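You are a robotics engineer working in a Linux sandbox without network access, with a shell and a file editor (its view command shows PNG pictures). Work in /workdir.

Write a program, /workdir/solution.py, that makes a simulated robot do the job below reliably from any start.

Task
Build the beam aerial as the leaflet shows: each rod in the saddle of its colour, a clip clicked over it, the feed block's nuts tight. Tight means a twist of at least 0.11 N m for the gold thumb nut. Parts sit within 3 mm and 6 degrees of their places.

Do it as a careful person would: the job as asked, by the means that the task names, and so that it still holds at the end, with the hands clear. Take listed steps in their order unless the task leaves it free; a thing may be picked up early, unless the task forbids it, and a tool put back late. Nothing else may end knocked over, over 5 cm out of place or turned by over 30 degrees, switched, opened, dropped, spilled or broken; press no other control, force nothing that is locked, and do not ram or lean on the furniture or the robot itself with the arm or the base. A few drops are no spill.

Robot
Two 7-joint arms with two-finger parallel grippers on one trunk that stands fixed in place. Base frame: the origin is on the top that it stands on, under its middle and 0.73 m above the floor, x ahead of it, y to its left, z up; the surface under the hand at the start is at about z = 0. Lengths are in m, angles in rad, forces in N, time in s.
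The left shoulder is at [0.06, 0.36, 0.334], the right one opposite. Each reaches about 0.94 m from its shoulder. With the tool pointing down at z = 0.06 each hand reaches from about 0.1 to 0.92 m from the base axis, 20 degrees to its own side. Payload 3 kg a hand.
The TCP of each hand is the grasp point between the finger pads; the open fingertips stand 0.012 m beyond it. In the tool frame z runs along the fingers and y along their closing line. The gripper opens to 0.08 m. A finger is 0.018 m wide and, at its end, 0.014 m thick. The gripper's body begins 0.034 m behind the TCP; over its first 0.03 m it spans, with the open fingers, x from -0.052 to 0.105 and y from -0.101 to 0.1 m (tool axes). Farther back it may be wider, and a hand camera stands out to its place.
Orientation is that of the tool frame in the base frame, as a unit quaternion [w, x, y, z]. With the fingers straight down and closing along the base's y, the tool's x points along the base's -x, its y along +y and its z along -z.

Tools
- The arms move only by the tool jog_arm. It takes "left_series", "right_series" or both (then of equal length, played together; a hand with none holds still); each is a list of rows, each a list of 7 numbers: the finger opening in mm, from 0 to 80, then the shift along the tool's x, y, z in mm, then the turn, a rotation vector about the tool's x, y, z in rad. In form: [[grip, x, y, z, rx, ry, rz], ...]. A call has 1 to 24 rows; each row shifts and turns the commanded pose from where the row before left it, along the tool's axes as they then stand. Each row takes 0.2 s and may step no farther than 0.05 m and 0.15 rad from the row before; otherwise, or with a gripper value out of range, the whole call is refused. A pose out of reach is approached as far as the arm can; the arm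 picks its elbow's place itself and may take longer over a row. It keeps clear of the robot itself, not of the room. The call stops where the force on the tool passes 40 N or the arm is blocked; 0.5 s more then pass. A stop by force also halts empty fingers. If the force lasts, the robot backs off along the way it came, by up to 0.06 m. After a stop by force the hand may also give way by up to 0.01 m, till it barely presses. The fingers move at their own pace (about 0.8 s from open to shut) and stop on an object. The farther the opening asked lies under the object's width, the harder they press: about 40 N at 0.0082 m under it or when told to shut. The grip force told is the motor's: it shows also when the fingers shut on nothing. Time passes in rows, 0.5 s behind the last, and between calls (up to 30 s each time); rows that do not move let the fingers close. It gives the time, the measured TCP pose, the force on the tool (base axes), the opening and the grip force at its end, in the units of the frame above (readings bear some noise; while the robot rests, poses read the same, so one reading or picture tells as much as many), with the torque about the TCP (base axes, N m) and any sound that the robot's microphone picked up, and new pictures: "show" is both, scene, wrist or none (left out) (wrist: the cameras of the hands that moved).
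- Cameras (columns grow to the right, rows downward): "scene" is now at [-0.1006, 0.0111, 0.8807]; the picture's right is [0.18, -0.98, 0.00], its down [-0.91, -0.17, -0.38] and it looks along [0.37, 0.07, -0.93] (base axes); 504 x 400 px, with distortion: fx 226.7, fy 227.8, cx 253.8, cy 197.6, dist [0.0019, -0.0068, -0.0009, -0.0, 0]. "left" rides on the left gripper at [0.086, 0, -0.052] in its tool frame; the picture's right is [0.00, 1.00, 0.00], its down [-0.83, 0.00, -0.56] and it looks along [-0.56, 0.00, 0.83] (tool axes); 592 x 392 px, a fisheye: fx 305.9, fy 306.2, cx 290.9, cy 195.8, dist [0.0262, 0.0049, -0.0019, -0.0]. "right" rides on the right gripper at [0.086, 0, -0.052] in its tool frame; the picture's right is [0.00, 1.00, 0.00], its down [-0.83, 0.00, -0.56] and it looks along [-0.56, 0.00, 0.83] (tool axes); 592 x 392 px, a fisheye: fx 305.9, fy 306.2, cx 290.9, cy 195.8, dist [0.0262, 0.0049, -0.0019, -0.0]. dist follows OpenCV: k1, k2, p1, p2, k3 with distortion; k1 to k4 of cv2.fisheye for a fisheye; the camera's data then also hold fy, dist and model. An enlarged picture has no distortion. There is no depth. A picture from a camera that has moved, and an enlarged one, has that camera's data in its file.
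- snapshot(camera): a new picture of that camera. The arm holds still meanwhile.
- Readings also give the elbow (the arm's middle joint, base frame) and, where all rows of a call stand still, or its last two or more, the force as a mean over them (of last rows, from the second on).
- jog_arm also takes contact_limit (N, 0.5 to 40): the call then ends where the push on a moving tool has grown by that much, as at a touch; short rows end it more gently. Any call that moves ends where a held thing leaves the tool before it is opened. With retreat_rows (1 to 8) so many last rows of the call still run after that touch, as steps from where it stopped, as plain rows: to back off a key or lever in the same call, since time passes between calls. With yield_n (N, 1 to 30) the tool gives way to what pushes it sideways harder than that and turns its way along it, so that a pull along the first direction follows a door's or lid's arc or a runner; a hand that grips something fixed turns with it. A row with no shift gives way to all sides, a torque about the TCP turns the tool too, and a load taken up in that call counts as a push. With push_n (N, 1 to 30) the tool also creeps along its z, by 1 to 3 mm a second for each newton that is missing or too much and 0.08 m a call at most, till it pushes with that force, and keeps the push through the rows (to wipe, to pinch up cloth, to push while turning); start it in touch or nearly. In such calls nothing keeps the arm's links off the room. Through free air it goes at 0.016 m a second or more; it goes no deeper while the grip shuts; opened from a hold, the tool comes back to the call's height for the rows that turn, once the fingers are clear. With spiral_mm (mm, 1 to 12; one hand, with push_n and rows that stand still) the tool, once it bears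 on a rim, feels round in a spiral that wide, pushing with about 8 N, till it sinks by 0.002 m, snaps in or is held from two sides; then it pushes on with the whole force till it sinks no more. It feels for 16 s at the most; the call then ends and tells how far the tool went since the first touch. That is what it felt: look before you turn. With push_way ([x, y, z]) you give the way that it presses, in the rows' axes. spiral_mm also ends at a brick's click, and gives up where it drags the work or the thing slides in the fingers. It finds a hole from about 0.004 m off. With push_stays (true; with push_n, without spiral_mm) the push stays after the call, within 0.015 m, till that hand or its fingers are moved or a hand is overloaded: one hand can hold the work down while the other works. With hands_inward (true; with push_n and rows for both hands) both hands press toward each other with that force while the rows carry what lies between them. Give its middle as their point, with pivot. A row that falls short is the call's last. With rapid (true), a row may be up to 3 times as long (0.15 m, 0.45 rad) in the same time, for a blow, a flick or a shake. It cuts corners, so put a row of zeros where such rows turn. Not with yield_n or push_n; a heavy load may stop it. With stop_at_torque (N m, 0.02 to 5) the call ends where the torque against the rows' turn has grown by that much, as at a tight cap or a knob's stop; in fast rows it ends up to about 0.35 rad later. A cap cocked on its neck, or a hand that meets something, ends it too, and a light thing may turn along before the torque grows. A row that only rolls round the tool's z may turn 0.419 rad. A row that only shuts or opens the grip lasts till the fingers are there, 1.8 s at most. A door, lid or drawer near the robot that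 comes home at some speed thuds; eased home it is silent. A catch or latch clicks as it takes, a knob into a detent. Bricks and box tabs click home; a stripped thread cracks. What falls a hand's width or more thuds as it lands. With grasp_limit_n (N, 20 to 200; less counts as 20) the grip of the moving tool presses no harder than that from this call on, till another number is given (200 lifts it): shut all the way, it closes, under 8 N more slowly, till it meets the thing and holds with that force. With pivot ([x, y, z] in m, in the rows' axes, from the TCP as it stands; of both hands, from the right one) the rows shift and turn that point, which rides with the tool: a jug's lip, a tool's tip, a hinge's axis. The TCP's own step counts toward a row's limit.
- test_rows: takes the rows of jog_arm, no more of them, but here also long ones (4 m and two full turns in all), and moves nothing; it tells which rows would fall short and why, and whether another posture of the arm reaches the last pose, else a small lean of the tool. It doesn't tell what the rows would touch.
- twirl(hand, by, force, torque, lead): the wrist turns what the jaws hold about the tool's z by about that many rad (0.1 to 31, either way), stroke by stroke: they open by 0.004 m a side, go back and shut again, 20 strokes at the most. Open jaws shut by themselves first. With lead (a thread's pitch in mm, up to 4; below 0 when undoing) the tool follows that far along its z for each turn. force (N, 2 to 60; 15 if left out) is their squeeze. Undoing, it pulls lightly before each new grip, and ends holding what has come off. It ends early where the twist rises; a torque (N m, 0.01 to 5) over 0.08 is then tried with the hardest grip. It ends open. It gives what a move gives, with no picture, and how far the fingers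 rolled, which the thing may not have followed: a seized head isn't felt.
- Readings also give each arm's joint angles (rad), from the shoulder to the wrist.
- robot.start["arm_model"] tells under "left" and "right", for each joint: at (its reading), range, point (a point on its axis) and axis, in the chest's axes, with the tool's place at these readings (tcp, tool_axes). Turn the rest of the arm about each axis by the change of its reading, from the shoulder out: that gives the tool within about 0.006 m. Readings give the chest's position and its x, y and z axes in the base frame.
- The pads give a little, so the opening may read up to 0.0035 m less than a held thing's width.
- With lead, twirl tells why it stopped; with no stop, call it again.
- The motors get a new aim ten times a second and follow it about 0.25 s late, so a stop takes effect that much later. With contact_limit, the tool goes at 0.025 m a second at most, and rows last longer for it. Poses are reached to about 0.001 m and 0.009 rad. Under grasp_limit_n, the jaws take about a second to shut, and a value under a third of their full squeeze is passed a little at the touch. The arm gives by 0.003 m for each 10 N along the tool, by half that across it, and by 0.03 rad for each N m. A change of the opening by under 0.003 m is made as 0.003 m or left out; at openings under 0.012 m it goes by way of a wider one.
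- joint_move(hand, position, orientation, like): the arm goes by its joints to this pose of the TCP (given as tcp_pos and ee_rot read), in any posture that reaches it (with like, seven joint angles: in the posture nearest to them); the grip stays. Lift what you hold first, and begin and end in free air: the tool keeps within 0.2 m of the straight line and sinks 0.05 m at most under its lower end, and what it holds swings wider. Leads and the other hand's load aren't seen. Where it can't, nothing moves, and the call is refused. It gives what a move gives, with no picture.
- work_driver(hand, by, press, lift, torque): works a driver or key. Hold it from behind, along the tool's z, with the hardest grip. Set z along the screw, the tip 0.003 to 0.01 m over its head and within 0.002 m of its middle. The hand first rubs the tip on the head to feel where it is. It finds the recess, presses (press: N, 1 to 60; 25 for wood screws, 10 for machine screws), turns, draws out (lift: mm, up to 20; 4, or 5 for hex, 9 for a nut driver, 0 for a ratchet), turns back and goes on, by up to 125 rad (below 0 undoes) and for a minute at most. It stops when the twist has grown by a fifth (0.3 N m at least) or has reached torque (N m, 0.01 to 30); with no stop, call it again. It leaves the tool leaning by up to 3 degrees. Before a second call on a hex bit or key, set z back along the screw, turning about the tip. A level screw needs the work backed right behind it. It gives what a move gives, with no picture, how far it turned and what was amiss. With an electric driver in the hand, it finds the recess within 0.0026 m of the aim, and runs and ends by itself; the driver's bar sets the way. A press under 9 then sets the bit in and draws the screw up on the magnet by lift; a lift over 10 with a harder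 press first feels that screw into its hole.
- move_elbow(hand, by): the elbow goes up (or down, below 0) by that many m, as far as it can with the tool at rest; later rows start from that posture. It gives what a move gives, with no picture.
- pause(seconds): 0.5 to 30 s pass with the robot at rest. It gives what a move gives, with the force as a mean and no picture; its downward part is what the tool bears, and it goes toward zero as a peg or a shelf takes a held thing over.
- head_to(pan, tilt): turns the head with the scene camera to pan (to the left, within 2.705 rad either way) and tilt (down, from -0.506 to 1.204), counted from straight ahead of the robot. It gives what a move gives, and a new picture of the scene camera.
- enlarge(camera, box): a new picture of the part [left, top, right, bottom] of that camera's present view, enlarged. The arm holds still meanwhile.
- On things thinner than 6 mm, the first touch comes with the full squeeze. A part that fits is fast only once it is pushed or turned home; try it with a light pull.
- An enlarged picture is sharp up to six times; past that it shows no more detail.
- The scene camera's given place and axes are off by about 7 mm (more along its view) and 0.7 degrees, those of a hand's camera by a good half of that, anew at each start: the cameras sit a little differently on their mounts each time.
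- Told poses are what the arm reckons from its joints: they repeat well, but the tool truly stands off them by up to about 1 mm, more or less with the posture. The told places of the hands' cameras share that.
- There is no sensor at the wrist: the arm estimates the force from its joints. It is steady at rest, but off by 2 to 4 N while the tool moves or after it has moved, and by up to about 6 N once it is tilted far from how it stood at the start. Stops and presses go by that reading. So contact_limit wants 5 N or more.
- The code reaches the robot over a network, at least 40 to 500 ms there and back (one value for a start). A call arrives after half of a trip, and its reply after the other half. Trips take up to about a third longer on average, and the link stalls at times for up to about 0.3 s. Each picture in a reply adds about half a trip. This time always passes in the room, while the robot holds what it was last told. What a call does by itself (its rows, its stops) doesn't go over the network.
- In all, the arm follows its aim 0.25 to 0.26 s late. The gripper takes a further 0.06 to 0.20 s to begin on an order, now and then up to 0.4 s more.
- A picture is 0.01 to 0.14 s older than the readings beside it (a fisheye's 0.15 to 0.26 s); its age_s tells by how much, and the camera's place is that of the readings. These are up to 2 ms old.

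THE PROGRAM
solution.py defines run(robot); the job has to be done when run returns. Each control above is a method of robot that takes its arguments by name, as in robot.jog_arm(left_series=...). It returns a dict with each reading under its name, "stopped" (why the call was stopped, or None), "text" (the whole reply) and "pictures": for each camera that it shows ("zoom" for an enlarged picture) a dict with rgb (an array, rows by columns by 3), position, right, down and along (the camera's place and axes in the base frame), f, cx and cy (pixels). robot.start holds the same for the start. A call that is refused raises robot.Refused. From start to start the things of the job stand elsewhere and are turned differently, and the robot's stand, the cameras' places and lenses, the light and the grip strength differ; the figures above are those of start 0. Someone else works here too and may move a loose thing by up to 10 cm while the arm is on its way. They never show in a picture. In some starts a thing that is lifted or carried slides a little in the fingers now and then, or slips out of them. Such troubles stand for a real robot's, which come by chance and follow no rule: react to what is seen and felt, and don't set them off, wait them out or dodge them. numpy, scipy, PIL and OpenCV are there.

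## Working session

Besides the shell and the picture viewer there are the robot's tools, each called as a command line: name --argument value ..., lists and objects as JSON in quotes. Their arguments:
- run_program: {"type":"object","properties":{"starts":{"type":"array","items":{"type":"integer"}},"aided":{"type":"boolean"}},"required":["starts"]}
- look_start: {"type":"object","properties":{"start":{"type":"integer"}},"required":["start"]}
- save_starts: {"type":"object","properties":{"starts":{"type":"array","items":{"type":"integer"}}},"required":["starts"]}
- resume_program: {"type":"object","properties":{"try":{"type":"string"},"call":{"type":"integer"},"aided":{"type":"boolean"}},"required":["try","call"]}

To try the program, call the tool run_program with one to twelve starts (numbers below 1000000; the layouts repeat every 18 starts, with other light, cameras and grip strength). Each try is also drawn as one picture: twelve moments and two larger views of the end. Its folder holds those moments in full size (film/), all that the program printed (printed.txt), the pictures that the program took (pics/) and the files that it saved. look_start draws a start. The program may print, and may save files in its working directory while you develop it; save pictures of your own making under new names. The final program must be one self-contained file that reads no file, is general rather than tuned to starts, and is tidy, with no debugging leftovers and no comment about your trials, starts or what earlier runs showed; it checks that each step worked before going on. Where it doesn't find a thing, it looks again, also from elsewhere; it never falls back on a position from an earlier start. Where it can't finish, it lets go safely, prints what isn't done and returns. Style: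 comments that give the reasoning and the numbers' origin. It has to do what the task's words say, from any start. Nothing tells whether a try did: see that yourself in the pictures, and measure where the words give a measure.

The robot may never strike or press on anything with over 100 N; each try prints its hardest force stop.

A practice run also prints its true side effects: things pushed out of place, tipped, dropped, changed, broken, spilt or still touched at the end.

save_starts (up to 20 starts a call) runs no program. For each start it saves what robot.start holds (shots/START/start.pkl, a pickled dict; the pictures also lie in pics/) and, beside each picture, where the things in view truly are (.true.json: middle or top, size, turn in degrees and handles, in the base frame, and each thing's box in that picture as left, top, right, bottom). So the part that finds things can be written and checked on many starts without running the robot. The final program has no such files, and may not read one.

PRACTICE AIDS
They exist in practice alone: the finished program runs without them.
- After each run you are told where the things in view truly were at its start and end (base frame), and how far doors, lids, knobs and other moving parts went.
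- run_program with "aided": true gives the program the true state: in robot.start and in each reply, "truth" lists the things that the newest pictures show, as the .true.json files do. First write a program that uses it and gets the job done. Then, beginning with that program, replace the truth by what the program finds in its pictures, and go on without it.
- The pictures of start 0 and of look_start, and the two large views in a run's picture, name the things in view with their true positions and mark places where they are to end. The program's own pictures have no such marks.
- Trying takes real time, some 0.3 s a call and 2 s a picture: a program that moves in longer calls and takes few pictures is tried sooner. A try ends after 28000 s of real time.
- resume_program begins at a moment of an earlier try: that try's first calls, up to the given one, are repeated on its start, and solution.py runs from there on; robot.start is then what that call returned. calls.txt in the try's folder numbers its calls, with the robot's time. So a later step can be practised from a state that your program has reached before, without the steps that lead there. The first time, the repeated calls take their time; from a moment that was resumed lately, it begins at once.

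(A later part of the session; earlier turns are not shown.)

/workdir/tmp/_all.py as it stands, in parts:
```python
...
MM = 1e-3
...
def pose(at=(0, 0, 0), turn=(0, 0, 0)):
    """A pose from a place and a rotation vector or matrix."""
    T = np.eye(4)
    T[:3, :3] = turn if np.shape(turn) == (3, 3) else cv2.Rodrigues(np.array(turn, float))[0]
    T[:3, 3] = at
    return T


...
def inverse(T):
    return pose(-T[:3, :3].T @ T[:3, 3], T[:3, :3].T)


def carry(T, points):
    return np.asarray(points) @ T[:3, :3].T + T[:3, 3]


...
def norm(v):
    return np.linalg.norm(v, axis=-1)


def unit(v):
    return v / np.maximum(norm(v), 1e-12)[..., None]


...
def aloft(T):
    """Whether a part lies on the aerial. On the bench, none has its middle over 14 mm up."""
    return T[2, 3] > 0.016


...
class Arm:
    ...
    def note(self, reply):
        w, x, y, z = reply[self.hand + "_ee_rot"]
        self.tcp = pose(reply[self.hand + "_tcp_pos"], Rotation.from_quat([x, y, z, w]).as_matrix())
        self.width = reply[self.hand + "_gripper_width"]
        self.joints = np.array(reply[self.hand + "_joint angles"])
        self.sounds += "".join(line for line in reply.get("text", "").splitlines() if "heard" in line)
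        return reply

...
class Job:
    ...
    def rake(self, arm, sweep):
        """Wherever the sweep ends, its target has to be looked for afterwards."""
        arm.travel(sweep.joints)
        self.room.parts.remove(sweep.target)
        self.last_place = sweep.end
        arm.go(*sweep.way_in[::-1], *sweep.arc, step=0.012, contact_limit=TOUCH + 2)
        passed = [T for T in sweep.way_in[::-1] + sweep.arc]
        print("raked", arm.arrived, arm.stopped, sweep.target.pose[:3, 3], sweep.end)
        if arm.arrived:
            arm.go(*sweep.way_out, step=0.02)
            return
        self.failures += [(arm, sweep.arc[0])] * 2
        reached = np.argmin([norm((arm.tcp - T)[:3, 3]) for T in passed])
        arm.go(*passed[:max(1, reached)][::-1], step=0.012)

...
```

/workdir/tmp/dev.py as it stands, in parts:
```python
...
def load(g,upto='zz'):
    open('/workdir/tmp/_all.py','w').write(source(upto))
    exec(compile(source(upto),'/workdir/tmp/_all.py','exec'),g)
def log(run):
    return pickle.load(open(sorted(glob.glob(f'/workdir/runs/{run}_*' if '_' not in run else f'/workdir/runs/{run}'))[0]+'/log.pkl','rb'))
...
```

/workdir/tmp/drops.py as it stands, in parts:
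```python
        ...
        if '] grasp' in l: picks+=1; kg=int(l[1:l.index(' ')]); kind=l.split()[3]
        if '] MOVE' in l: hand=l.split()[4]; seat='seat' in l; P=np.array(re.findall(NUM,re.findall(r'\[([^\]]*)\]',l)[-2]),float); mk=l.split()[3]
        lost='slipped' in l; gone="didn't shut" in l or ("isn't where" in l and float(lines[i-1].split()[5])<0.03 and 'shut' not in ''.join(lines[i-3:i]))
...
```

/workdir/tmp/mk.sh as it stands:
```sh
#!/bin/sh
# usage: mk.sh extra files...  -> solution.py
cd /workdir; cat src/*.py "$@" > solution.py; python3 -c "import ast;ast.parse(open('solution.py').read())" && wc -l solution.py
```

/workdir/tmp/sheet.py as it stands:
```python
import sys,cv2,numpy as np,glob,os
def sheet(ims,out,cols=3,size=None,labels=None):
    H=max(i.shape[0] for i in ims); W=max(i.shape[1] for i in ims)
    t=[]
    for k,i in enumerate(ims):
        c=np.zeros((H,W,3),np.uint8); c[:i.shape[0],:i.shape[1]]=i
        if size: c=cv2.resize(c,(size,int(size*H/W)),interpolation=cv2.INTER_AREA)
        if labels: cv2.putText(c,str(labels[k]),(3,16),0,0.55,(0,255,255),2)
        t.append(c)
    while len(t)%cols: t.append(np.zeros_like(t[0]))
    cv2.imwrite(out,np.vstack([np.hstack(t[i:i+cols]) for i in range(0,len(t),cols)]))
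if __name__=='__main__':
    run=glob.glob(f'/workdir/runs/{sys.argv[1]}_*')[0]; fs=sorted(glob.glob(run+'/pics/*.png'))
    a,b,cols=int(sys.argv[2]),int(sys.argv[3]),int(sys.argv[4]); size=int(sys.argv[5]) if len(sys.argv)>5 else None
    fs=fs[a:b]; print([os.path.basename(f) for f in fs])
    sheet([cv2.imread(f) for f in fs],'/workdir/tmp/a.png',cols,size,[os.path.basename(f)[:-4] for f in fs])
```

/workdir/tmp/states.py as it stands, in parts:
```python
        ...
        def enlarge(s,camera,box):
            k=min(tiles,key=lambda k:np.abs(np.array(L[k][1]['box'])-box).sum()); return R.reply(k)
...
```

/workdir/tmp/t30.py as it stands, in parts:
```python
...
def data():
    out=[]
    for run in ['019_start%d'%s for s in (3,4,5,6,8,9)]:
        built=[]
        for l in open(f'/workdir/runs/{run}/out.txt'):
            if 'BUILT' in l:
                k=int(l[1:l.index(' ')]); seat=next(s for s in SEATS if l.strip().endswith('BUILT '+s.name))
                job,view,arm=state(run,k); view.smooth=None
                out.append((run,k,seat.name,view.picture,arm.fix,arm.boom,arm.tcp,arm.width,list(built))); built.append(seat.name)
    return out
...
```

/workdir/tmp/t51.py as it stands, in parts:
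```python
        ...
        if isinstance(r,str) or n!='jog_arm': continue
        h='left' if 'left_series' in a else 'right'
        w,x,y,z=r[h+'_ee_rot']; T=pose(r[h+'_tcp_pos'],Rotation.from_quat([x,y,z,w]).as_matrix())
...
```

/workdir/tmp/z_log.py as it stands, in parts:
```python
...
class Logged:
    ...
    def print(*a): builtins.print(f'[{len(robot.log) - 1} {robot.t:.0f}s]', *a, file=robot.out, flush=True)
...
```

run_program --starts '[0,7,10,4,15]' --aided true

```text
start 0: the program ran to its end; ended at 1641 s after 682 calls; force stops 0; side effects: none; picture: runs/023_start0/film.png
truly, at the start (base frame, m): red aerial rod middle [0.312, 0.351, 0.007], turned 81.0 degrees; orange aerial rod middle [0.364, -0.305, 0.007], turned -81.0 degrees; yellow aerial rod middle [0.112, -0.225, 0.007], turned 120.0 degrees; green aerial rod middle [0.412, 0.516, 0.007], turned -46.0 degrees; blue aerial rod middle [0.201, -0.074, 0.007], turned 104.0 degrees; purple aerial rod middle [0.336, 0.187, 0.007], turned -174.0 degrees; black feed block middle [0.436, 0.117, 0.007], turned -23.0 degrees; white saddle clip middle [0.452, 0.314, 0.008], turned -174.0 degrees; white saddle clip middle [0.355, -0.019, 0.008], turned -165.0 degrees; white saddle clip middle [0.227, 0.127, 0.008], turned -116.0 degrees; white saddle clip middle [0.504, -0.056, 0.008], turned -102.0 degrees; white saddle clip middle [0.267, -0.224, 0.008], turned -121.0 degrees; white saddle clip middle [0.266, -0.014, 0.008], turned -164.0 degrees; gold thumb nut middle [0.347, -0.065, 0.007], turned 148.0 degrees; gold thumb nut middle [0.246, 0.064, 0.007], turned 4.0 degrees; aerial leaflet middle [0.648, 0.03, 0.133], turned -92.0 degrees
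truly, at the end (base frame, m): red aerial rod middle [0.38, 0.235, 0.061], turned 90.0 degrees; orange aerial rod middle [0.38, 0.075, 0.061], turned -90.0 degrees; yellow aerial rod middle [0.38, 0.008, 0.061], turned 88.0 degrees; green aerial rod middle [0.38, -0.059, 0.061], turned -90.0 degrees; blue aerial rod middle [0.381, -0.126, 0.061], turned -92.0 degrees; purple aerial rod middle [0.381, -0.193, 0.061], turned 90.0 degrees; black feed block middle [0.38, 0.155, 0.059], turned -90.0 degrees; white saddle clip middle [0.38, 0.235, 0.062], turned 90.0 degrees; white saddle clip middle [0.38, -0.059, 0.062], turned 90.0 degrees; white saddle clip middle [0.38, -0.126, 0.062], turned 90.0 degrees; white saddle clip middle [0.38, 0.008, 0.062], turned 90.0 degrees; white saddle clip middle [0.535, -0.001, 0.008], turned 98.0 degrees; white saddle clip middle [0.38, 0.075, 0.062], turned 90.0 degrees; gold thumb nut middle [0.38, 0.133, 0.072], turned 173.0 degrees

start 7: the program ran to its end; ended at 2139 s after 879 calls; force stops 0; side effects: none; picture: runs/023_start7/film.png
truly, at the start (base frame, m): red aerial rod middle [0.214, 0.17, 0.007], turned 134.0 degrees; orange aerial rod middle [0.422, -0.475, 0.007], turned -42.0 degrees; yellow aerial rod middle [0.638, -0.348, 0.007], turned 63.0 degrees; green aerial rod middle [0.126, 0.241, 0.007], turned 135.0 degrees; blue aerial rod middle [0.218, -0.342, 0.007], turned 47.0 degrees; purple aerial rod middle [0.126, -0.024, 0.007], turned 111.0 degrees; black feed block middle [0.274, -0.089, 0.007], turned -130.0 degrees; white saddle clip middle [0.18, -0.184, 0.008], turned -29.0 degrees; white saddle clip middle [0.425, -0.074, 0.008], turned 68.0 degrees; white saddle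 clip middle [0.345, -0.011, 0.008], turned 158.0 degrees; white saddle clip middle [0.391, -0.264, 0.008], turned -149.0 degrees; white saddle clip middle [0.288, -0.271, 0.008], turned -93.0 degrees; white saddle clip middle [0.746, -0.203, 0.008], turned -160.0 degrees; gold thumb nut middle [0.574, -0.226, 0.007], turned 122.0 degrees; gold thumb nut middle [0.458, -0.037, 0.007], turned -35.0 degrees; aerial leaflet middle [0.563, 0.077, 0.133], turned -40.0 degrees
truly, at the end (base frame, m): red aerial rod middle [0.243, 0.01, 0.061], turned 133.0 degrees; orange aerial rod middle [0.357, -0.103, 0.061], turned -45.0 degrees; yellow aerial rod middle [0.404, -0.149, 0.061], turned 135.0 degrees; green aerial rod middle [0.452, -0.197, 0.061], turned 137.0 degrees; blue aerial rod middle [0.5, -0.245, 0.061], turned 135.0 degrees; purple aerial rod middle [0.558, -0.096, 0.007], turned 75.0 degrees; black feed block middle [0.301, -0.046, 0.059], turned 135.0 degrees; white saddle clip middle [0.404, -0.15, 0.062], turned -45.0 degrees; white saddle clip middle [0.357, -0.103, 0.062], turned 135.0 degrees; white saddle clip middle [0.244, 0.011, 0.062], turned -45.0 degrees; white saddle clip middle [0.452, -0.197, 0.062], turned -45.0 degrees; white saddle clip middle [0.538, -0.465, 0.008], turned 34.0 degrees; white saddle clip middle [0.491, -0.193, 0.01], turned -13.0 degrees; gold thumb nut middle [0.316, -0.062, 0.072], turned 114.0 degrees; gold thumb nut middle [0.285, -0.03, 0.072], turned -45.0 degrees

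start 10: the program ran to its end; ended at 2127 s after 1015 calls; force stops 0; side effects: none; picture: runs/023_start10/film.png
truly, at the start (base frame, m): red aerial rod middle [0.477, 0.09, 0.007], turned 165.0 degrees; orange aerial rod middle [0.475, -0.469, 0.007], turned -3.0 degrees; yellow aerial rod middle [0.152, -0.207, 0.007], turned -72.0 degrees; green aerial rod middle [0.153, 0.118, 0.007], turned -37.0 degrees; blue aerial rod middle [0.288, -0.457, 0.007], turned 135.0 degrees; purple aerial rod middle [0.439, 0.339, 0.007], turned 160.0 degrees; black feed block middle [0.354, -0.095, 0.007], turned -135.0 degrees; white saddle clip middle [0.135, -0.001, 0.008], turned 155.0 degrees; white saddle clip middle [0.537, 0.016, 0.008], turned -82.0 degrees; white saddle clip middle [0.227, -0.045, 0.008], turned 0.0 degrees; white saddle clip middle [0.441, -0.261, 0.008], turned -2.0 degrees; white saddle clip middle [0.245, -0.271, 0.008], turned -143.0 degrees; white saddle clip middle [0.348, 0.07, 0.008], turned -83.0 degrees; gold thumb nut middle [0.485, -0.14, 0.007], turned -89.0 degrees; gold thumb nut middle [0.297, 0.124, 0.007], turned -60.0 degrees; aerial leaflet middle [0.677, -0.03, 0.133], turned -90.0 degrees
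truly, at the end (base frame, m): red aerial rod middle [0.38, 0.185, 0.061], turned -89.0 degrees; orange aerial rod middle [0.38, 0.025, 0.061], turned 91.0 degrees; yellow aerial rod middle [0.38, -0.042, 0.062], turned 86.0 degrees; green aerial rod middle [0.38, -0.109, 0.061], turned -101.0 degrees; blue aerial rod middle [0.38, -0.175, 0.061], turned -90.0 degrees; purple aerial rod middle [0.38, -0.242, 0.061], turned -93.0 degrees; black feed block middle [0.38, 0.105, 0.059], turned -90.0 degrees; white saddle clip middle [0.38, -0.176, 0.062], turned 90.0 degrees; white saddle clip middle [0.38, -0.042, 0.062], turned -89.0 degrees; white saddle clip middle [0.38, -0.243, 0.062], turned -90.0 degrees; white saddle clip middle [0.38, 0.025, 0.062], turned 90.0 degrees; white saddle clip middle [0.38, -0.109, 0.062], turned -90.0 degrees; white saddle clip middle [0.38, 0.185, 0.062], turned -90.0 degrees; gold thumb nut middle [0.38, 0.083, 0.072], turned 27.0 degrees; gold thumb nut middle [0.38, 0.127, 0.072], turned 121.0 degrees

start 4: the program ran to its end; ended at 2243 s after 1084 calls; force stops 0; side effects: none; picture: runs/023_start4/film.png
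truly, at the start (base frame, m): red aerial rod middle [0.37, 0.4, 0.007], turned -71.0 degrees; orange aerial rod middle [0.116, -0.134, 0.007], turned -6.0 degrees; yellow aerial rod middle [0.208, -0.194, 0.007], turned 151.0 degrees; green aerial rod middle [0.179, 0.187, 0.007], turned -80.0 degrees; blue aerial rod middle [0.276, -0.338, 0.007], turned -62.0 degrees; purple aerial rod middle [0.306, 0.223, 0.007], turned -27.0 degrees; black feed block middle [0.439, -0.058, 0.007], turned 166.0 degrees; white saddle clip middle [0.513, 0.075, 0.008], turned -85.0 degrees; white saddle clip middle [0.226, -0.025, 0.008], turned 146.0 degrees; white saddle clip middle [0.396, 0.312, 0.008], turned 115.0 degrees; white saddle clip middle [0.344, 0.074, 0.008], turned 28.0 degrees; white saddle clip middle [0.236, 0.036, 0.008], turned 132.0 degrees; white saddle clip middle [0.367, -0.253, 0.008], turned -177.0 degrees; gold thumb nut middle [0.312, -0.035, 0.007], turned -111.0 degrees; gold thumb nut middle [0.287, -0.165, 0.007], turned 8.0 degrees; aerial leaflet middle [0.677, 0.02, 0.133], turned -90.0 degrees
truly, at the end (base frame, m): red aerial rod middle [0.38, 0.235, 0.061], turned -90.0 degrees; orange aerial rod middle [0.38, 0.075, 0.061], turned 90.0 degrees; yellow aerial rod middle [0.38, 0.008, 0.061], turned 90.0 degrees; green aerial rod middle [0.38, -0.059, 0.061], turned -90.0 degrees; blue aerial rod middle [0.38, -0.126, 0.061], turned -92.0 degrees; purple aerial rod middle [0.438, -0.072, 0.007], turned 174.0 degrees; black feed block middle [0.38, 0.156, 0.059], turned -90.0 degrees; white saddle clip middle [0.401, 0.068, 0.008], turned 74.0 degrees; white saddle clip middle [0.38, 0.008, 0.062], turned -90.0 degrees; white saddle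 clip middle [0.38, -0.059, 0.062], turned -90.0 degrees; white saddle clip middle [0.38, 0.235, 0.062], turned 90.0 degrees; white saddle clip middle [0.38, 0.075, 0.062], turned -90.0 degrees; white saddle clip middle [0.38, -0.126, 0.062], turned 90.0 degrees

start 15: the program ran to its end; ended at 1615 s after 525 calls; force stops 1, the hardest at 40 N; side effects: none; picture: runs/023_start15/film.png
truly, at the start (base frame, m): red aerial rod middle [0.415, 0.122, 0.007], turned 1.0 degrees; orange aerial rod middle [0.317, -0.367, 0.007], turned -180.0 degrees; yellow aerial rod middle [0.441, -0.276, 0.007], turned -179.0 degrees; green aerial rod middle [0.351, 0.357, 0.007], turned 130.0 degrees; blue aerial rod middle [0.245, -0.642, 0.007], turned 37.0 degrees; purple aerial rod middle [0.317, 0.146, 0.007], turned -71.0 degrees; black feed block middle [0.46, -0.096, 0.007], turned 26.0 degrees; white saddle clip middle [0.333, -0.198, 0.008], turned 177.0 degrees; white saddle clip middle [0.13, 0.012, 0.008], turned 29.0 degrees; white saddle clip middle [0.494, 0.049, 0.008], turned -116.0 degrees; white saddle clip middle [0.359, -0.479, 0.008], turned 106.0 degrees; white saddle clip middle [0.297, -0.054, 0.008], turned 109.0 degrees; white saddle clip middle [0.265, -0.423, 0.008], turned 25.0 degrees; gold thumb nut middle [0.513, -0.48, 0.007], turned 12.0 degrees; gold thumb nut middle [0.592, -0.573, 0.007], turned 31.0 degrees; aerial leaflet middle [0.677, -0.18, 0.133], turned -90.0 degrees
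truly, at the end (base frame, m): red aerial rod middle [0.488, 0.298, 0.007], turned 1.0 degrees; orange aerial rod middle [0.519, -0.661, 0.007], turned -180.0 degrees; yellow aerial rod middle [0.428, -0.57, 0.007], turned 168.0 degrees; green aerial rod middle [0.351, 0.357, 0.007], turned 130.0 degrees; blue aerial rod middle [0.245, -0.642, 0.007], turned 37.0 degrees; purple aerial rod middle [0.317, 0.146, 0.007], turned -71.0 degrees; black feed block middle [0.222, -0.057, 0.034], turned -51.0 degrees; white saddle clip middle [0.52, 0.179, 0.008], turned -153.0 degrees; white saddle clip middle [0.13, 0.012, 0.008], turned 29.0 degrees; white saddle clip middle [0.494, 0.049, 0.008], turned -116.0 degrees; white saddle clip middle [0.359, -0.479, 0.008], turned 106.0 degrees; white saddle clip middle [0.16, 0.148, 0.008], turned 49.0 degrees; white saddle clip middle [0.265, -0.423, 0.008], turned 25.0 degrees; gold thumb nut middle [0.513, -0.48, 0.007], turned 12.0 degrees; gold thumb nut middle [0.592, -0.573, 0.007], turned 31.0 degrees
```

```bash
cd /workdir; cat > tmp/d.sh <<'E'
#!/bin/sh
# drops, rakes and setbacks of a stress batch
for d in /workdir/runs/$1*; do echo "== $(basename $d)"; grep -v "^\[[0-9]* [0-9]*s\]  \|MOVE\|examine\|grasp\|set down\|found\|doubt\|BUILT\|aloft.* 0.0 False\|Not done" $d/out.txt | awk '/DROP/{print; skip=2; next} {if(skip>0 && ($0 ~ /slipped|where it was seen/)){skip--; next} skip=0; print}' | sed 's/clip on the /c:/; s/ [0-9]*s\]/]/; s/array//g; s/  */ /g; s/\(DROP[^(]*([^)]*)[^)]*)\).*/\1/; s/\([0-9]\.[0-9][0-9][0-9]\)[0-9]*/\1/g' | awk '{k=$1; $1=""; if($0==l){n++; ks=ks k} else {if(l) print ks l; l=$0; ks=k}} END{print ks l}' | cut -c1-140; done
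E
chmod +x tmp/d.sh; tmp/d.sh 023
```

```text
== 023_start0
[191] yellow rod: the hand didn't get down to the part
[225] DROP green rod [ 34.472 -21.655 101.698] [(([ 30., -63., 30.]), -83.0, 27, [-0.006, 0.066])
[231] aloft green 2 3 0.88 (([ 0.316, -0.023, 0.03 ]), ([-0.900, -0.205, -0.382]), ([-0.426, 0.253, 0.868 ]))
[287] DROP blue rod [140.685 -14.780 101.999] [(([132., -74., 7.]), -29.0, 90, [0.0, 0.014])
[377] DROP c:red rod [-238.861 -21.505 105.195] [(([-361., 42., 8.]), 115.0, 90, [0.0, 0.016])
[446] DROP c:orange rod [-59.353 3.898 105.301] [(([ 8., 155., 8.]), 98.0, 90, [0.0, 0.016])
[511] DROP c:yellow rod [ -7.955 2.147 105.399] [(([-68., -0., 62.]), 90.0, 0, [0.052, 0.073])
[563] c:green rod: seen from close by, the part lies too awkwardly
[670][674][675][676][677][678][679] c:purple rod: neither hand can get at the part
[679] GIVEN UP c:purple rod the clip on the purple rod can't be built in
[682] The aerial is built.
[682] memory MB 344
== 023_start10
[119] DROP thumb nut 1 [-143.140 14.791 100.448] [(([-121., 77., 7.]), 41.0, 180, [0.0, 0.013])
[257] DROP orange rod [-50.467 19.599 102.000] [(([-47., 56., 7.]), 48.0, 0, [0.0, 0.014])
[294] yellow rod: the yellow part isn't where it was seen
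[334] DROP green rod [ 30.328 26.657 102.000] [(([29., 56., 31.]), -64.0, 24, [-0.005, 0.067])
[465] DROP c:orange rod [-54.868 -27.326 105.200] [(([-45., 32., 10.]), 96.0, 0, [0.0, 0.021])
[472][479] c:orange rod: the jaws didn't shut on the part as they should
[481] c:orange rod: the clip part isn't where it was seen
[559] DROP c:yellow rod [ 5.747 3.008 105.099] [(([17., 48., 8.]), -116.0, 90, [0.0, 0.016])
[613] c:yellow rod: the yellow rod isn't in its place
[617][620] yellow rod: neither hand can get at the part
[626] aloft yellow 5 8 0.55 (([0.375, 0.063, 0.089]), ([-0.142, -0.877, 0.458]), ([-0.615, 0.441, 0.653 ]))
[628] yellow rod: the yellow part isn't where it was seen
[629] aloft yellow 5 7 0.41 (([ 0.375, -0.018, 0.075]), ([-0.038 , -0.956, -0.290]), ([ 0.158, -0.292, 0.943 ]))
[631] aloft yellow 5 10 0.4 (([ 0.375, -0.018, 0.075]), ([-0.038 , -0.956, -0.290]), ([ 0.166, -0.292, 0.941]))
[634] aloft yellow 5 11 0.83 (([ 0.375, -0.081, 0.056]), ([-0.868, -0.495, -0.011]), ([-0.021, 0.015, 0.999]))
[725] DROP c:green rod [ 99.677 23.049 105.500] [(([10., 44., 8.]), -86.0, 90, [0.0, 0.016])
[786] raked False stopped in row 21 (right hand): the force on the tool changed by as much as was asked; the commanded pose now lies on the 
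[812] raked False stopped in row 19 (right hand): the force on the tool changed by as much as was asked; the commanded pose now lies on the 
[836] raked True None [0.410 0.003 0.010] [0.516 0.131 0.010]
[914] raked True None [ 0.425 -0.058 0.008 ] [0.469 0.030 0.008 ]
[987] DROP c:purple rod [196.471 21.481 105.599] [(([135., 1., 62.]), 90.0, 0, [0.052, 0.073])
[1015] The aerial is built.
[1015] memory MB 473
== 023_start15
[92] DROP feed block [-178.290 -19.865 102.263] [(([-200., -48., 35.]), 160.0, 90, [-0.028, 0.099])
[98] aloft block 3 5 0.78 (([0.327, 0.010, 0.033]), ([ 0.869 , -0.353, 0.346]), ([0.374 , 0.927, 0.007 ]))
[120][127] feed block: the jaws didn't shut on the part as they should
[132] feed block: the hand didn't get down to the part
[141] aloft block 3 9 0.32 (([ 0.380, -0.120, 0.059]), ([ 0.022, -0.999 , -0.039]), ([ 0.549, -0.021 , 0.835]))
[152] aloft block 4 12 0.36 (([ 0.397, -0.257, 0.061]), ([-0.059, -0.973, 0.218]), ([ 0.966, -0.001, 0.257]))
[154] aloft block 5 11 0.51 (([ 0.411, -0.225, 0.024]), ([ 0.597, -0.707 , -0.377]), ([0.554, 0.024, 0.831]))
[182] feed block: neither hand can get at the part
[199] aloft block 4 10 0.31 (([ 0.455, -0.474, 0.041]), ([-0.274, -0.568, -0.775]), ([-0.961, 0.174 , 0.212]))
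[202] aloft block 5 9 0.2 (([ 0.332 , -0.017, 0.051]), ([ 0.927, -0.158 , 0.338]), ([-0.235, 0.457, 0.857]))
[205] feed block: the block part isn't where it was seen
[206] aloft block 5 9 0.19 (([ 0.331, -0.017, 0.051]), ([ 0.926, -0.155, 0.342]), ([-0.266, 0.372, 0.889 ]))
[210] aloft block 5 8 0.12 (([ 0.503, -0.482, 0.064]), ([-0.157, -0.112, 0.981]), ([ 0.786, -0.614, 0.056]))
[212] aloft block 5 10 0.32 (([ 0.378, -0.168, 0.070]), ([ 0.309 , -0.793, -0.524 ]), ([0.950, 0.244, 0.190]))
[225] aloft block 5 10 0.32 (([ 0.378, -0.168, 0.070]), ([ 0.308, -0.793, -0.523]), ([0.950, 0.243, 0.191]))
[228] aloft block 5 10 0.31 (([ 0.378, -0.162, 0.080]), ([ 0.329, -0.835, -0.439]), ([0.942, 0.262, 0.206]))
[230] aloft block 5 13 0.4 (([ 0.380, -0.085, 0.074]), ([-0.325, -0.818, 0.473]), ([-0.811, 0.498, 0.304 ]))
[233] aloft block 5 10 0.27 (([ 0.348 , -0.183, 0.067]), ([-0.486, -0.027, 0.873]), ([ 0.872, -0.071, 0.483]))
[236] aloft block 5 12 0.31 (([ 0.346, -0.173 , 0.064]), ([-0.488, -0.237, 0.839]), ([ 0.872 , -0.162, 0.462 ]))
[238] aloft block 5 12 0.47 (([ 0.383, -0.125, 0.055]), ([ 0.036, -0.965, -0.256]), ([-0.722, -0.202, 0.661]))
[242] aloft block 5 10 0.47 (([ 0.387, -0.112, 0.049]), ([-0.107 , -0.979, -0.168]), ([ 0.988, -0.122, 0.086]))
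[251] aloft block 5 13 0.34 (([ 0.266, -0.067, 0.084]), ([ 0.244, -0.478, 0.843]), ([-0.287, 0.795, 0.533]))
[286] aloft block 5 9 0.28 (([ 0.348, -0.183, 0.067]), ([-0.491, -0.030, 0.870]), ([ 0.870, -0.056, 0.489]))
[288] aloft block 5 13 0.39 (([ 0.386, -0.121, 0.056 ]), ([ 0.119 , -0.982, -0.146]), ([-0.784, -0.183, 0.592]))
[290] aloft block 5 9 0.33 (([ 0.365, -0.115, 0.087]), ([-0.166, -0.898, 0.406]), ([0.837 , 0.089, 0.539]))
[292] aloft block 5 8 0.33 (([ 0.365, -0.115, 0.087]), ([-0.166, -0.898, 0.406]), ([0.837 , 0.089, 0.539]))
[296] aloft block 5 9 0.32 (([ 0.377, -0.127, 0.059]), ([ 0.031, -0.982, -0.183 ]), ([-0.868, -0.117, 0.481]))
[299] aloft block 5 7 0.32 (([ 0.256, -0.035, 0.056]), ([-0.693, 0.083, -0.715]), ([-0.553, 0.573, 0.603]))
[309] aloft block 5 11 0.35 (([ 0.262, -0.066, 0.081]), ([ 0.332, -0.45 , 0.829 ]), ([-0.275, 0.794, 0.541]))
[313] aloft block 5 5 0.21 (([ 0.457, -0.472, 0.020]), ([-0.374, -0.816, -0.439]), ([-0.859, 0.127, 0.495]))
[316][320] aloft block 5 10 0.3 (([ 0.377, -0.116, 0.066]), ([-0.029, -0.998, -0.052]), ([-0.582, -0.025, 0.812]))
[333] aloft block 5 4 0.43 (([ 0.375, -0.166, 0.072]), ([-0.094, -0.732, -0.674 ]), ([ 0.987 , -0.157, 0.033]))
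[364] aloft block 5 7 0.35 (([ 0.254, -0.033, 0.034]), ([-0.726, -0.622 , -0.292]), ([ 0.620, -0.776, 0.109]))
[367] aloft block 5 10 0.42 (([ 0.367, -0.158, 0.069 ]), ([ 0.167 , -0.730, -0.662]), ([ 0.939, -0.085, 0.331]))
[369] aloft block 5 10 0.33 (([ 0.347, -0.184, 0.073 ]), ([-0.497, -0.021, 0.867 ]), ([0.867, 0.002, 0.498]))
[371] aloft block 5 10 0.42 (([ 0.363, -0.177, 0.075]), ([-0.302 , 0.308, 0.901]), ([ 0.946, -0.014, 0.321]))
[373] aloft block 5 10 0.4 (([ 0.378, -0.103, 0.047]), ([-0.258 , -0.952, -0.161 ]), ([-0.728, 0.082, 0.680]))
[377] aloft block 5 6 0.34 (([ 0.379, -0.126, 0.059]), ([-0.026, -0.971, -0.234]), ([-0.577, -0.176, 0.797]))
[381] aloft block 5 5 0.15 (([ 0.330, -0.027 , 0.065]), ([ 0.988, 0.146, -0.046]), ([-0.116, 0.909 , 0.400]))
[391] aloft block 5 12 0.34 (([ 0.262, -0.068, 0.082]), ([ 0.336, -0.459, 0.822 ]), ([-0.301, 0.774, 0.556]))
[393] aloft block 5 8 0.51 (([ 0.364, -0.145, 0.037]), ([ 0.138, -0.99 , -0.027]), ([-0.704, -0.117, 0.699]))
[406] feed block: neither hand can get at the part
[411] aloft block 3 6 0.53 (([ 0.379, -0.160, 0.076]), ([ 0.059, -0.663, -0.746]), ([0.997, 0.007, 0.072]))
[413] feed block: the block part isn't where it was seen
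[414] aloft block 4 12 0.48 (([ 0.384, -0.018 , 0.054]), ([ 0.040, -0.574, 0.817]), ([ 0.998, 0.045, -0.017]))
[417] aloft block 5 14 0.46 (([ 0.383, -0.160, 0.074]), ([ 0.029, -0.680, -0.731]), ([ 0.998, -0.015, 0.054]))
[419] aloft block 5 32 0.49 (([ 0.379, -0.155, 0.081]), ([ 0.072, -0.690, -0.72 ]), ([0.997, 0.050, 0.051]))
[430] aloft block 5 17 0.48 (([ 0.384, -0.013, 0.047]), ([ 0.046, -0.591, 0.805]), ([-0.996, -0.085, -0.005]))
[433] aloft block 5 12 0.41 (([ 0.373, -0.114, 0.045]), ([-0.076, -0.955, -0.284 ]), ([-0.996, 0.080, -0.001]))
[435] aloft block 5 13 0.45 (([ 0.382, -0.103, 0.034]), ([-0.214, -0.974, -0.058]), ([ 0.965, -0.221 , 0.136 ]))
[437] aloft block 5 12 0.26 (([ 0.354, -0.186 , 0.077]), ([-0.662, 0.091, 0.743]), ([0.733, 0.279, 0.619 ]))
[439] aloft block 5 9 0.26 (([ 0.353, -0.186, 0.077]), ([-0.676, 0.074, 0.732]), ([0.703, 0.359, 0.613]))
[443] aloft block 5 9 0.33 (([ 0.381, -0.126, 0.057]), ([-0.003, -0.983, -0.180]), ([-0.669, -0.131, 0.731]))
[447] aloft block 5 9 0.31 (([ 0.256, -0.036, 0.056]), ([-0.694, 0.082, -0.714]), ([-0.519, 0.63 , 0.577]))
[459] aloft block 5 11 0.43 (([ 0.309, -0.138, 0.092]), ([-0.25 , -0.928, 0.275]), ([ 0.811, -0.045, 0.582]))
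[461][465] aloft block 5 9 0.4 (([ 0.395, -0.121, 0.051]), ([-0.065, -0.996, -0.053]), ([-0.160, -0.042, 0.986]))
[487] aloft block 5 9 0.28 (([ 0.341, -0.185, 0.078]), ([-0.482 , -0.033 , 0.875]), ([ 0.875, -0.056, 0.479]))
[489] aloft block 5 12 0.28 (([ 0.341, -0.185, 0.078]), ([-0.482 , -0.033 , 0.875]), ([ 0.875, -0.056, 0.479]))
[492] aloft block 5 13 0.28 (([ 0.341, -0.185, 0.078]), ([-0.482 , -0.033 , 0.875]), ([ 0.875, -0.056, 0.479]))
[495] aloft block 5 12 0.28 (([ 0.341, -0.185, 0.078]), ([-0.482 , -0.033 , 0.875]), ([ 0.875, -0.056, 0.479]))
[497] aloft block 5 8 0.13 (([ 0.329, -0.011, 0.031]), ([-0.971, -0.066, 0.226]), ([-0.006, 0.966, 0.255]))
[500] aloft block 5 6 0.32 (([ 0.256, -0.044 , 0.046]), ([-0.659, 0.002, -0.752 ]), ([-0.558, 0.668, 0.491]))
[504] aloft block 5 9 0.22 (([ 0.321, -0.023, 0.049 ]), ([ 0.965, -0.013, 0.259]), ([-0.112, -0.922, 0.370]))
[506] aloft block 5 10 0.22 (([ 0.321, -0.023, 0.049 ]), ([ 0.965, -0.013, 0.259]), ([-0.112, -0.922, 0.370]))
[513] aloft block 5 9 0.36 (([ 0.380, -0.126, 0.062]), ([ 0.055 , -0.998, -0.001]), ([0.543, 0.028, 0.838]))
[516] aloft block 5 10 0.36 (([ 0.380, -0.126, 0.062]), ([ 0.055 , -0.998, -0.001]), ([0.543, 0.028, 0.838]))
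[524] GIVEN UP feed block the feed block can't be built in
[524] Stopped: the feed block can't be built in
[525] memory MB 497
== 023_start4
[45] feed block: the jaws didn't shut on the part as they should
[46] feed block: the purple part isn't where it was seen
[89] DROP thumb nut 1 [-183.588 -15.763 101.350] [(([-373., -165., 8.]), 150.0, 90, [-0.003, 0.02])
[239] DROP blue rod [157.811 -2.770 101.79 ] [(([198., -1., 64.]), -25.0, 13, [0.042, 0.086])
[246] aloft blue 3 3 0.82 (([ 0.381, -0.188, 0.064]), ([-0.433, -0.878, -0.199 ]), ([ 0.013, -0.227, 0.973]))
[296] DROP purple rod [180.401 0.363 102.4 ] [(([215., -86., 7.]), -134.0, 0, [0.0, 0.014])
[407] DROP c:orange rod [-38.788 -8.794 105.800] [(([-59., 20., 8.]), 74.0, 90, [0.0, 0.016])
[480] c:yellow rod: the part slipped out of the fingers
[560] DROP c:green rod [ 94.944 -11.780 105.002] [(([159., -54., 8.]), 26.0, 90, [0.0, 0.016])
[569] c:green rod: seen from close by, the part lies too awkwardly
[627] raked False stopped in row 18 (right hand): the force on the tool changed by as much as was asked; the commanded pose now lies on the 
[675] purple rod: the part slipped out of the fingers
[763] DROP c:blue rod [160.979 16.412 105.3 ] [(([68., -1., 62.]), -90.0, 0, [0.052, 0.073])
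[778] raked False stopped in row 21 (right hand): the force on the tool changed by as much as was asked; the commanded pose now lies on the 
[860] c:purple rod: neither hand can get at the part
[881] raked False stopped in row 18 (left hand): the force on the tool changed by as much as was asked; the commanded pose now lies on the r
[895] purple rod: the purple part isn't where it was seen
[905] purple rod: the part slipped out of the fingers
[943] aloft purple 5 3 0.86 (([0.447, 0.056, 0.029]), ([-0.928, -0.055, 0.367]), ([0.341, 0.266, 0.901]))
[984] raked False stopped in row 19 (right hand): the force on the tool changed by as much as was asked; the commanded pose now lies on the 
[1007] purple rod: the part slipped out of the fingers
[1034] aloft purple 4 4 0.7 (([0.443, 0.048, 0.028]), ([ 0.925, -0.064, -0.373]), ([ 0.279 , -0.551 , 0.786]))
[1077] c:purple rod: the part slipped out of the fingers
[1078][1079][1080][1081] purple rod: neither hand can get at the part
[1081] GIVEN UP purple rod the purple rod can't be built in
[1084] The aerial is built.
[1084] memory MB 506
== 023_start7
[122] DROP feed block [-152.274 34.869 101.418] [(([-159., 95., 7.]), 104.0, 180, [0.0, 0.014])
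[205] DROP red rod [-208.295 -25.094 100.999] [(([-167., -60., 31.]), 172.0, 21, [-0.006, 0.067])
[213] red rod: the red part isn't where it was seen
[284] DROP orange rod [-67.506 0.63 81.101] [(([-67., -0., 61.]), -45.0, 0, [0.054, 0.068])
[407] DROP c:red rod [-245.927 2.874 105.999] [(([-307., 5., 14.]), 69.0, 90, [0.0, 0.027])
[521] DROP c:yellow rod [-34.682 2.193 104.900] [(([-66., -1., 62.]), 135.0, 0, [0.052, 0.073])
[539] c:yellow rod: the clip part isn't where it was seen
[635] DROP c:green rod [ 92.247 29.499 105.399] [(([92., 30., 10.]), -13.0, 0, [0.0, 0.021])
[776] raked False stopped in row 9 (right hand): the force on the tool changed by as much as was asked; the commanded pose now lies on the r
[800] raked False stopped in row 16 (right hand): the force on the tool changed by as much as was asked; the commanded pose now lies on the 
[823] raked False stopped in row 18 (right hand): the force on the tool changed by as much as was asked; the commanded pose now lies on the 
[846] purple rod: the part slipped out of the fingers
[864][867][869][871][873][875][877] purple rod: neither hand can get at the part
[877] GIVEN UP purple rod the purple rod can't be built in
[879] The aerial is built.
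[879] memory MB 349
```

```bash
cd /workdir/tmp; export OMP_NUM_THREADS=1 OPENBLAS_NUM_THREADS=1; cat > t55.py <<'E'
from dev import *
import re
load(globals())
for run in sys.argv[1:]:
    L=log(run); out=open(f'/workdir/runs/{run}/out.txt').read()
    for k in map(int,re.findall(r'\[(\d+) \d+s\] raked',out)):
        while 'contact_limit' not in L[k][1] or L[k-1][0]=='jog_arm' and 'contact_limit' in L[k-1][1] and not L[k][2]['stopped'] and 0: k-=1
        ks=[k-1,k] if L[k-1][0]=='jog_arm' and L[k-1][1].get('contact_limit') else [k]
        h='left' if 'left_series' in L[k][1] else 'right'
        def tcp(r): w,x,y,z=r[h+'_ee_rot']; return pose(r[h+'_tcp_pos'],Rotation.from_quat([x,y,z,w]).as_matrix())
        T=tcp(L[ks[0]-1][2]); Ts=[]
        for kk in ks:
            for row in L[kk][1][h+'_series']: T=T@pose(np.array(row[1:4])*MM,row[4:]); Ts.append(T)
        r=L[k][2]; E=tcp(r); j=np.argmin([norm((E-T)[:3,3]) for T in Ts]); zs=np.array([T[2,3] for T in Ts]); low=np.nonzero(zs<zs.min()+0.0005)[0][0]
        print(run,k,'row',j,'of',len(Ts),'low from',low,'z',round(E[2,3],4),round(zs.min(),4),'dF',np.subtract(r[h+'_force'],L[ks[0]-1][2][h+'_force']).round(1),'dM',np.subtract(r[h+'_moment'],L[ks[0]-1][2][h+'_moment']).round(2),'dir',unit((Ts[j]-Ts[j-1])[:3,3]).round(1),bool(r['stopped']))
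E
python3 t55.py 023_start10 023_start4 023_start7 022_start10
```

```text
023_start10 786 row 16 of 24 low from 12 z 0.0408 0.0427 dF [-2.7 -7.5  1.5] dM [0.07 0.07 1.05] dir [-0.4  0.9  0. ] True
023_start10 812 row 14 of 24 low from 12 z 0.0416 0.0444 dF [-0.3 -4.7 -0.6] dM [-0.14  0.12  0.51] dir [-0.5  0.9  0. ] True
023_start10 836 row 30 of 31 low from 12 z 0.0447 0.0442 dF [-2.1 -0.2 -0.5] dM [-0.07 -0.15  0.31] dir [0.5 0.9 0. ] False
023_start10 914 row 22 of 23 low from 12 z 0.0411 0.0405 dF [ 0.7  0.6 -0.1] dM [-0.18  0.25  0.  ] dir [0.4 0.9 0. ] False
023_start4 627 row 14 of 24 low from 12 z 0.0422 0.0433 dF [ 1.2 -3.1 -1.2] dM [-0.01 -0.11  0.41] dir [-0.5  0.9  0. ] True
023_start4 778 row 16 of 24 low from 12 z 0.0414 0.0429 dF [ 2.2 -4.6 -1.9] dM [ 0.23 -0.08  0.42] dir [-0.6  0.8  0. ] True
023_start4 881 row 13 of 24 low from 12 z 0.0445 0.0431 dF [ 0.3 -2.5  0.1] dM [0.05 0.05 0.44] dir [-0.5  0.8  0. ] True
023_start4 984 row 14 of 24 low from 12 z 0.042 0.043 dF [ 2.6 -3.6  0.4] dM [-0.15  0.11  0.43] dir [-0.5  0.9  0. ] True
023_start7 776 row 7 of 23 low from 12 z 0.0779 0.0404 dF [ 2.6 -1.2  0.1] dM [ 0.05 -0.04  0.19] dir [ 0. -0. -1.] True
023_start7 800 row 10 of 24 low from 12 z 0.0464 0.044 dF [ 1.5  0.4 -2.4] dM [ 0.24  0.42 -0.04] dir [ 0.  0. -1.] True
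023_start7 823 row 13 of 24 low from 12 z 0.0434 0.044 dF [-2.7  4.2 -2.4] dM [-0.1  -0.06 -0.15] dir [ 0.2 -1.   0. ] True
022_start10 242 row 24 of 25 low from 11 z 0.0564 0.0552 dF [-1.6  2.3 -0.7] dM [-0.13 -0.12  0.02] dir [ 1.   0.1 -0. ] False
```

```bash
cd /workdir; sed -n 625,630p runs/023_start4/calls.txt | cut -c1-160; python3 - <<'E'
import pickle,numpy as np
L=pickle.load(open('/workdir/runs/023_start4/log.pkl','rb'))
rows=L[627][1]['right_series']; print(np.round(rows[12:18],3).tolist()); print(L[627][2]['text'][-420:]); print([l for l in L[627][2]['text'].split('\n') if 'force' in l or 'moment' in l][:6])
open('/workdir/solution.py','w').write('''
import numpy as np
from scipy.spatial.transform import Rotation
rows=%r
def show(tag,r): print(tag,r['right_tcp_pos'],r['right_force'],r['right_moment'],r['right_gripper_width'],r.get('stopped') and r['stopped'][:30])
def run(robot):
    r=robot.start; show('start',r)
    robot.snapshot(camera='right'); robot.enlarge(camera='scene',box=[200,120,320,215])
    w,x,y,z=r['right_ee_rot']; R=Rotation.from_quat([x,y,z,w]).as_matrix(); up=R[2]
    show('pause',robot.pause(seconds=1))
    for k in range(4):
        show('up',robot.jog_arm(right_series=[[0.0,*(2*up).tolist(),0,0,0],[0.0]*7,[0.0]*7]))
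    robot.snapshot(camera='right')
    for row in rows[15:20]:
        show('arc',robot.jog_arm(right_series=[row],contact_limit=8))
    robot.snapshot(camera='right')
''' % rows)
E
```

```text
625 1335.0 s jog_arm
626 1336.7 s joint_move
627 1343.5 s jog_arm
628 1347.1 s jog_arm
629 1349.2 s joint_move
630 1351.2 s joint_move
[[0.0, -0.052, 0.002, 3.0, 0.0, 0.0, 0.0], [0.0, -1.834, -1.705, -0.031, -0.001, 0.0, 0.077], [0.0, -1.834, -1.705, -0.031, -0.001, 0.0, 0.077], [0.0, -1.834, -1.705, -0.031, -0.001, 0.0, 0.077], [0.0, -1.834, -1.705, -0.031, -0.001, 0.0, 0.077], [0.0, -1.834, -1.705, -0.031, -0.001, 0.0, 0.077]]
, 0.0, 0.464, -1.913]
right_elbow: [0.2381, -0.1951, 0.5522]
right joints allow a turn about the tool's z of: [4.712, -2.443]
chest position: [-0.0, -0.0001, 0.334]
chest axes: [[1.0, 0.0, 0.0], [0.0, 1.0, 0.0], [0.0, 0.0, 1.0]]
head pan, tilt: [0.0, 1.201]
stopped in row 18 (right hand): the force on the tool changed by as much as was asked; the commanded pose now lies on the row's line, as far along as the tool got
['left_force: [1.3, 0.2, 0.7]', 'left_moment: [0.03, 0.13, 0.11]', 'left_gripper_force: 0.1', 'right_force: [0.3, -3.7, -0.9]', 'right_moment: [0.11, -0.11, 0.32]', 'right_gripper_force: 24.1']
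```

resume_program --try "023_start4" --call 627

```text
start 4: the program ran to its end; ended at 1155 s after 14 calls; force stops 2, the hardest at 40 N; side effects: none; picture: runs/024_start4/film.png
truly, at the start (base frame, m): red aerial rod middle [0.37, 0.4, 0.007], turned -71.0 degrees; orange aerial rod middle [0.116, -0.134, 0.007], turned -6.0 degrees; yellow aerial rod middle [0.208, -0.194, 0.007], turned 151.0 degrees; green aerial rod middle [0.179, 0.187, 0.007], turned -80.0 degrees; blue aerial rod middle [0.276, -0.338, 0.007], turned -62.0 degrees; purple aerial rod middle [0.306, 0.223, 0.007], turned -27.0 degrees; black feed block middle [0.439, -0.058, 0.007], turned 166.0 degrees; white saddle clip middle [0.513, 0.075, 0.008], turned -85.0 degrees; white saddle clip middle [0.226, -0.025, 0.008], turned 146.0 degrees; white saddle clip middle [0.396, 0.312, 0.008], turned 115.0 degrees; white saddle clip middle [0.344, 0.074, 0.008], turned 28.0 degrees; white saddle clip middle [0.236, 0.036, 0.008], turned 132.0 degrees; white saddle clip middle [0.367, -0.253, 0.008], turned -177.0 degrees; gold thumb nut middle [0.312, -0.035, 0.007], turned -111.0 degrees; gold thumb nut middle [0.287, -0.165, 0.007], turned 8.0 degrees; aerial leaflet middle [0.677, 0.02, 0.133], turned -90.0 degrees
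truly, at the end (base frame, m): red aerial rod middle [0.38, 0.235, 0.061], turned -91.0 degrees; orange aerial rod middle [0.38, 0.075, 0.061], turned 90.0 degrees; yellow aerial rod middle [0.38, 0.008, 0.061], turned 90.0 degrees; green aerial rod middle [0.38, -0.059, 0.061], turned -90.0 degrees; blue aerial rod middle [0.336, -0.214, 0.007], turned -154.0 degrees; purple aerial rod middle [0.306, -0.132, 0.007], turned 62.0 degrees; black feed block middle [0.38, 0.155, 0.059], turned -90.0 degrees; white saddle clip middle [0.325, -0.002, 0.01], turned -89.0 degrees; white saddle clip middle [0.355, 0.008, 0.059], turned -89.0 degrees; white saddle clip middle [0.427, 0.35, 0.014], turned 12.0 degrees; white saddle clip middle [0.38, 0.235, 0.062], turned 89.0 degrees; white saddle clip middle [0.38, 0.075, 0.062], turned -90.0 degrees; white saddle clip middle [0.345, -0.099, 0.008], turned 27.0 degrees; gold thumb nut middle [0.241, 0.388, 0.007], turned -116.0 degrees; gold thumb nut middle [0.38, 0.177, 0.074], turned 179.0 degrees; aerial leaflet middle [0.677, 0.02, 0.133], turned -90.0 degrees
start [0.4958, 0.0438, 0.0416] [-0.7, -1.4, -0.4] [0.03, 0.07, -0.07] 0.0 None
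pause [0.4957, 0.0439, 0.0417] [-0.7, -1.6, -0.3] [0.04, 0.09, -0.07] 0.0 None
up [0.4957, 0.0439, 0.0437] [-1.4, -0.2, -0.9] [-0.03, 0.07, -0.17] 0.0 None
up [0.4956, 0.044, 0.0459] [-1.8, -1.2, -0.7] [0.15, -0.01, -0.02] 0.0 None
up [0.4955, 0.0439, 0.0483] [-0.8, -1.2, -1.4] [0.17, 0.01, -0.15] 0.0 None
up [0.4956, 0.0441, 0.0504] [-1.9, -0.2, -1.4] [0.04, -0.03, -0.18] 0.0 None
arc [0.4959, 0.0468, 0.0507] [-1.3, 0.2, 0.2] [-0.08, 0.0, 0.01] 0.0 None
arc [0.4967, 0.0492, 0.0501] [-2.0, -1.0, -0.6] [-0.01, -0.1, -0.07] 0.0 None
arc [0.4976, 0.0519, 0.0503] [-2.3, -1.4, -0.4] [0.13, -0.2, -0.04] 0.0 None
arc [0.4996, 0.0528, 0.0504] [-2.1, 0.3, 0.0] [-0.04, -0.16, -0.03] 0.0 None
arc [0.5002, 0.0556, 0.0501] [-1.4, -1.6, -0.4] [0.09, -0.02, -0.05] 0.0 None
```

```bash
cd /workdir; tmp/mk.sh tmp/z_log.py; cd tmp; export OMP_NUM_THREADS=1 OPENBLAS_NUM_THREADS=1; cat > t56.py <<'E'
from dev import *
import re
load(globals())
for run in sys.argv[1:]:
    L=log(run); out=open(f'/workdir/runs/{run}/out.txt').read()
    for k,txt in re.findall(r'\[(\d+) \d+s\] raked False(.*)',out):
        k=int(k); h='left' if 'left_series' in L[k][1] else 'right'
        def tcp(r): w,x,y,z=r[h+'_ee_rot']; return pose(r[h+'_tcp_pos'],Rotation.from_quat([x,y,z,w]).as_matrix())
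        r=L[k][2]; E=tcp(r); R=E[:3,:3]; row=L[k][1][h+'_series'][-1]
        target=np.array(re.findall(r'\[([^\]]*)\]',txt)[0].split(),float)
        F=np.subtract(r[h+'_force'],L[k+1][2][h+'_force']); M=np.subtract(r[h+'_moment'],L[k+1][2][h+'_moment'])
        print(run[4:],k,'tcp',E[:3,3].round(3),'tgt',target.round(3),'in tool',(carry(inverse(E),target)/MM).round(),'F',(F@R).round(1),'M',(M@R).round(2),'row',np.round(row[1:],2)[[0,1,5]],'w',r[h+'_gripper_width'],r[h+'_gripper_force'])
E
python3 t56.py 023_start10 023_start4 023_start7; ls ../runs/023_start4/film
```

```text
2669 solution.py
start10 786 tcp [ 0.502 -0.04   0.041] tgt [0.411 0.004 0.01 ] in tool [-99.  23.  29.] F [ 3.9  7.  -1.6] M [ 0.11 -0.13 -1.24] row [-1.98 -1.71  0.08] w 0.0099 39.2
start10 812 tcp [ 0.502 -0.048  0.042] tgt [0.41  0.002 0.01 ] in tool [-109.    4.    1.] F [ 1.8  4.4 -0.4] M [ 0.2   0.09 -0.54] row [-1.9  -1.87  0.07] w 0.0054 38.8
start4 627 tcp [0.498 0.023 0.042] tgt [0.401 0.07  0.008] in tool [-109.    5.   32.] F [ 3.4  1.9 -0. ] M [ 0.15  0.04 -0.47] row [-1.83 -1.71  0.08] w 0.0077 24.1
start4 778 tcp [0.504 0.049 0.041] tgt [0.401 0.069 0.008] in tool [-102.   24.   31.] F [3.5 2.1 1.3] M [-0.01 -0.08 -0.4 ] row [-1.99 -1.71  0.08] w 0.0094 24.0
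start4 881 tcp [0.498 0.021 0.044] tgt [0.401 0.069 0.008] in tool [-109.    3.   34.] F [ 2.5  2.8 -0.7] M [-0.03 -0.04 -0.28] row [-1.83 -1.7   0.08] w 0.0078 24.4
start4 984 tcp [0.498 0.025 0.042] tgt [0.402 0.072 0.008] in tool [-108.   12.   31.] F [4.4 2.  0.1] M [-0.07 -0.04 -0.44] row [-1.83 -1.71  0.08] w 0.0088 23.6
start7 776 tcp [ 0.59  -0.239  0.078] tgt [ 0.49  -0.192  0.01 ] in tool [-123.  -20.   36.] F [ 4.1 -1.4  1.6] M [-0.16 -0.29 -0.16] row [-0.63 -5.7   0.04] w 0.0049 35.1
start7 800 tcp [ 0.594 -0.162  0.046] tgt [ 0.49  -0.193  0.01 ] in tool [-113.  -19.    5.] F [0.4 1.2 3.3] M [ 0.21  0.08 -0.19] row [-1.88 -1.87  0.07] w 0.0046 34.8
start7 823 tcp [ 0.521 -0.089  0.043] tgt [ 0.491 -0.19   0.01 ] in tool [-111.    4.    2.] F [ 4.3 -1.2  0.4] M [ 0.04 -0.27 -0.06] row [-1.87  1.87 -0.07] w 0.0049 35.1
00_0s.png
01_34s.png
02_94s.png
03_136s.png
04_332s.png
05_551s.png
06_852s.png
07_1166s.png
08_1454s.png
09_1640s.png
10_2010s.png
11_2243s.png
```

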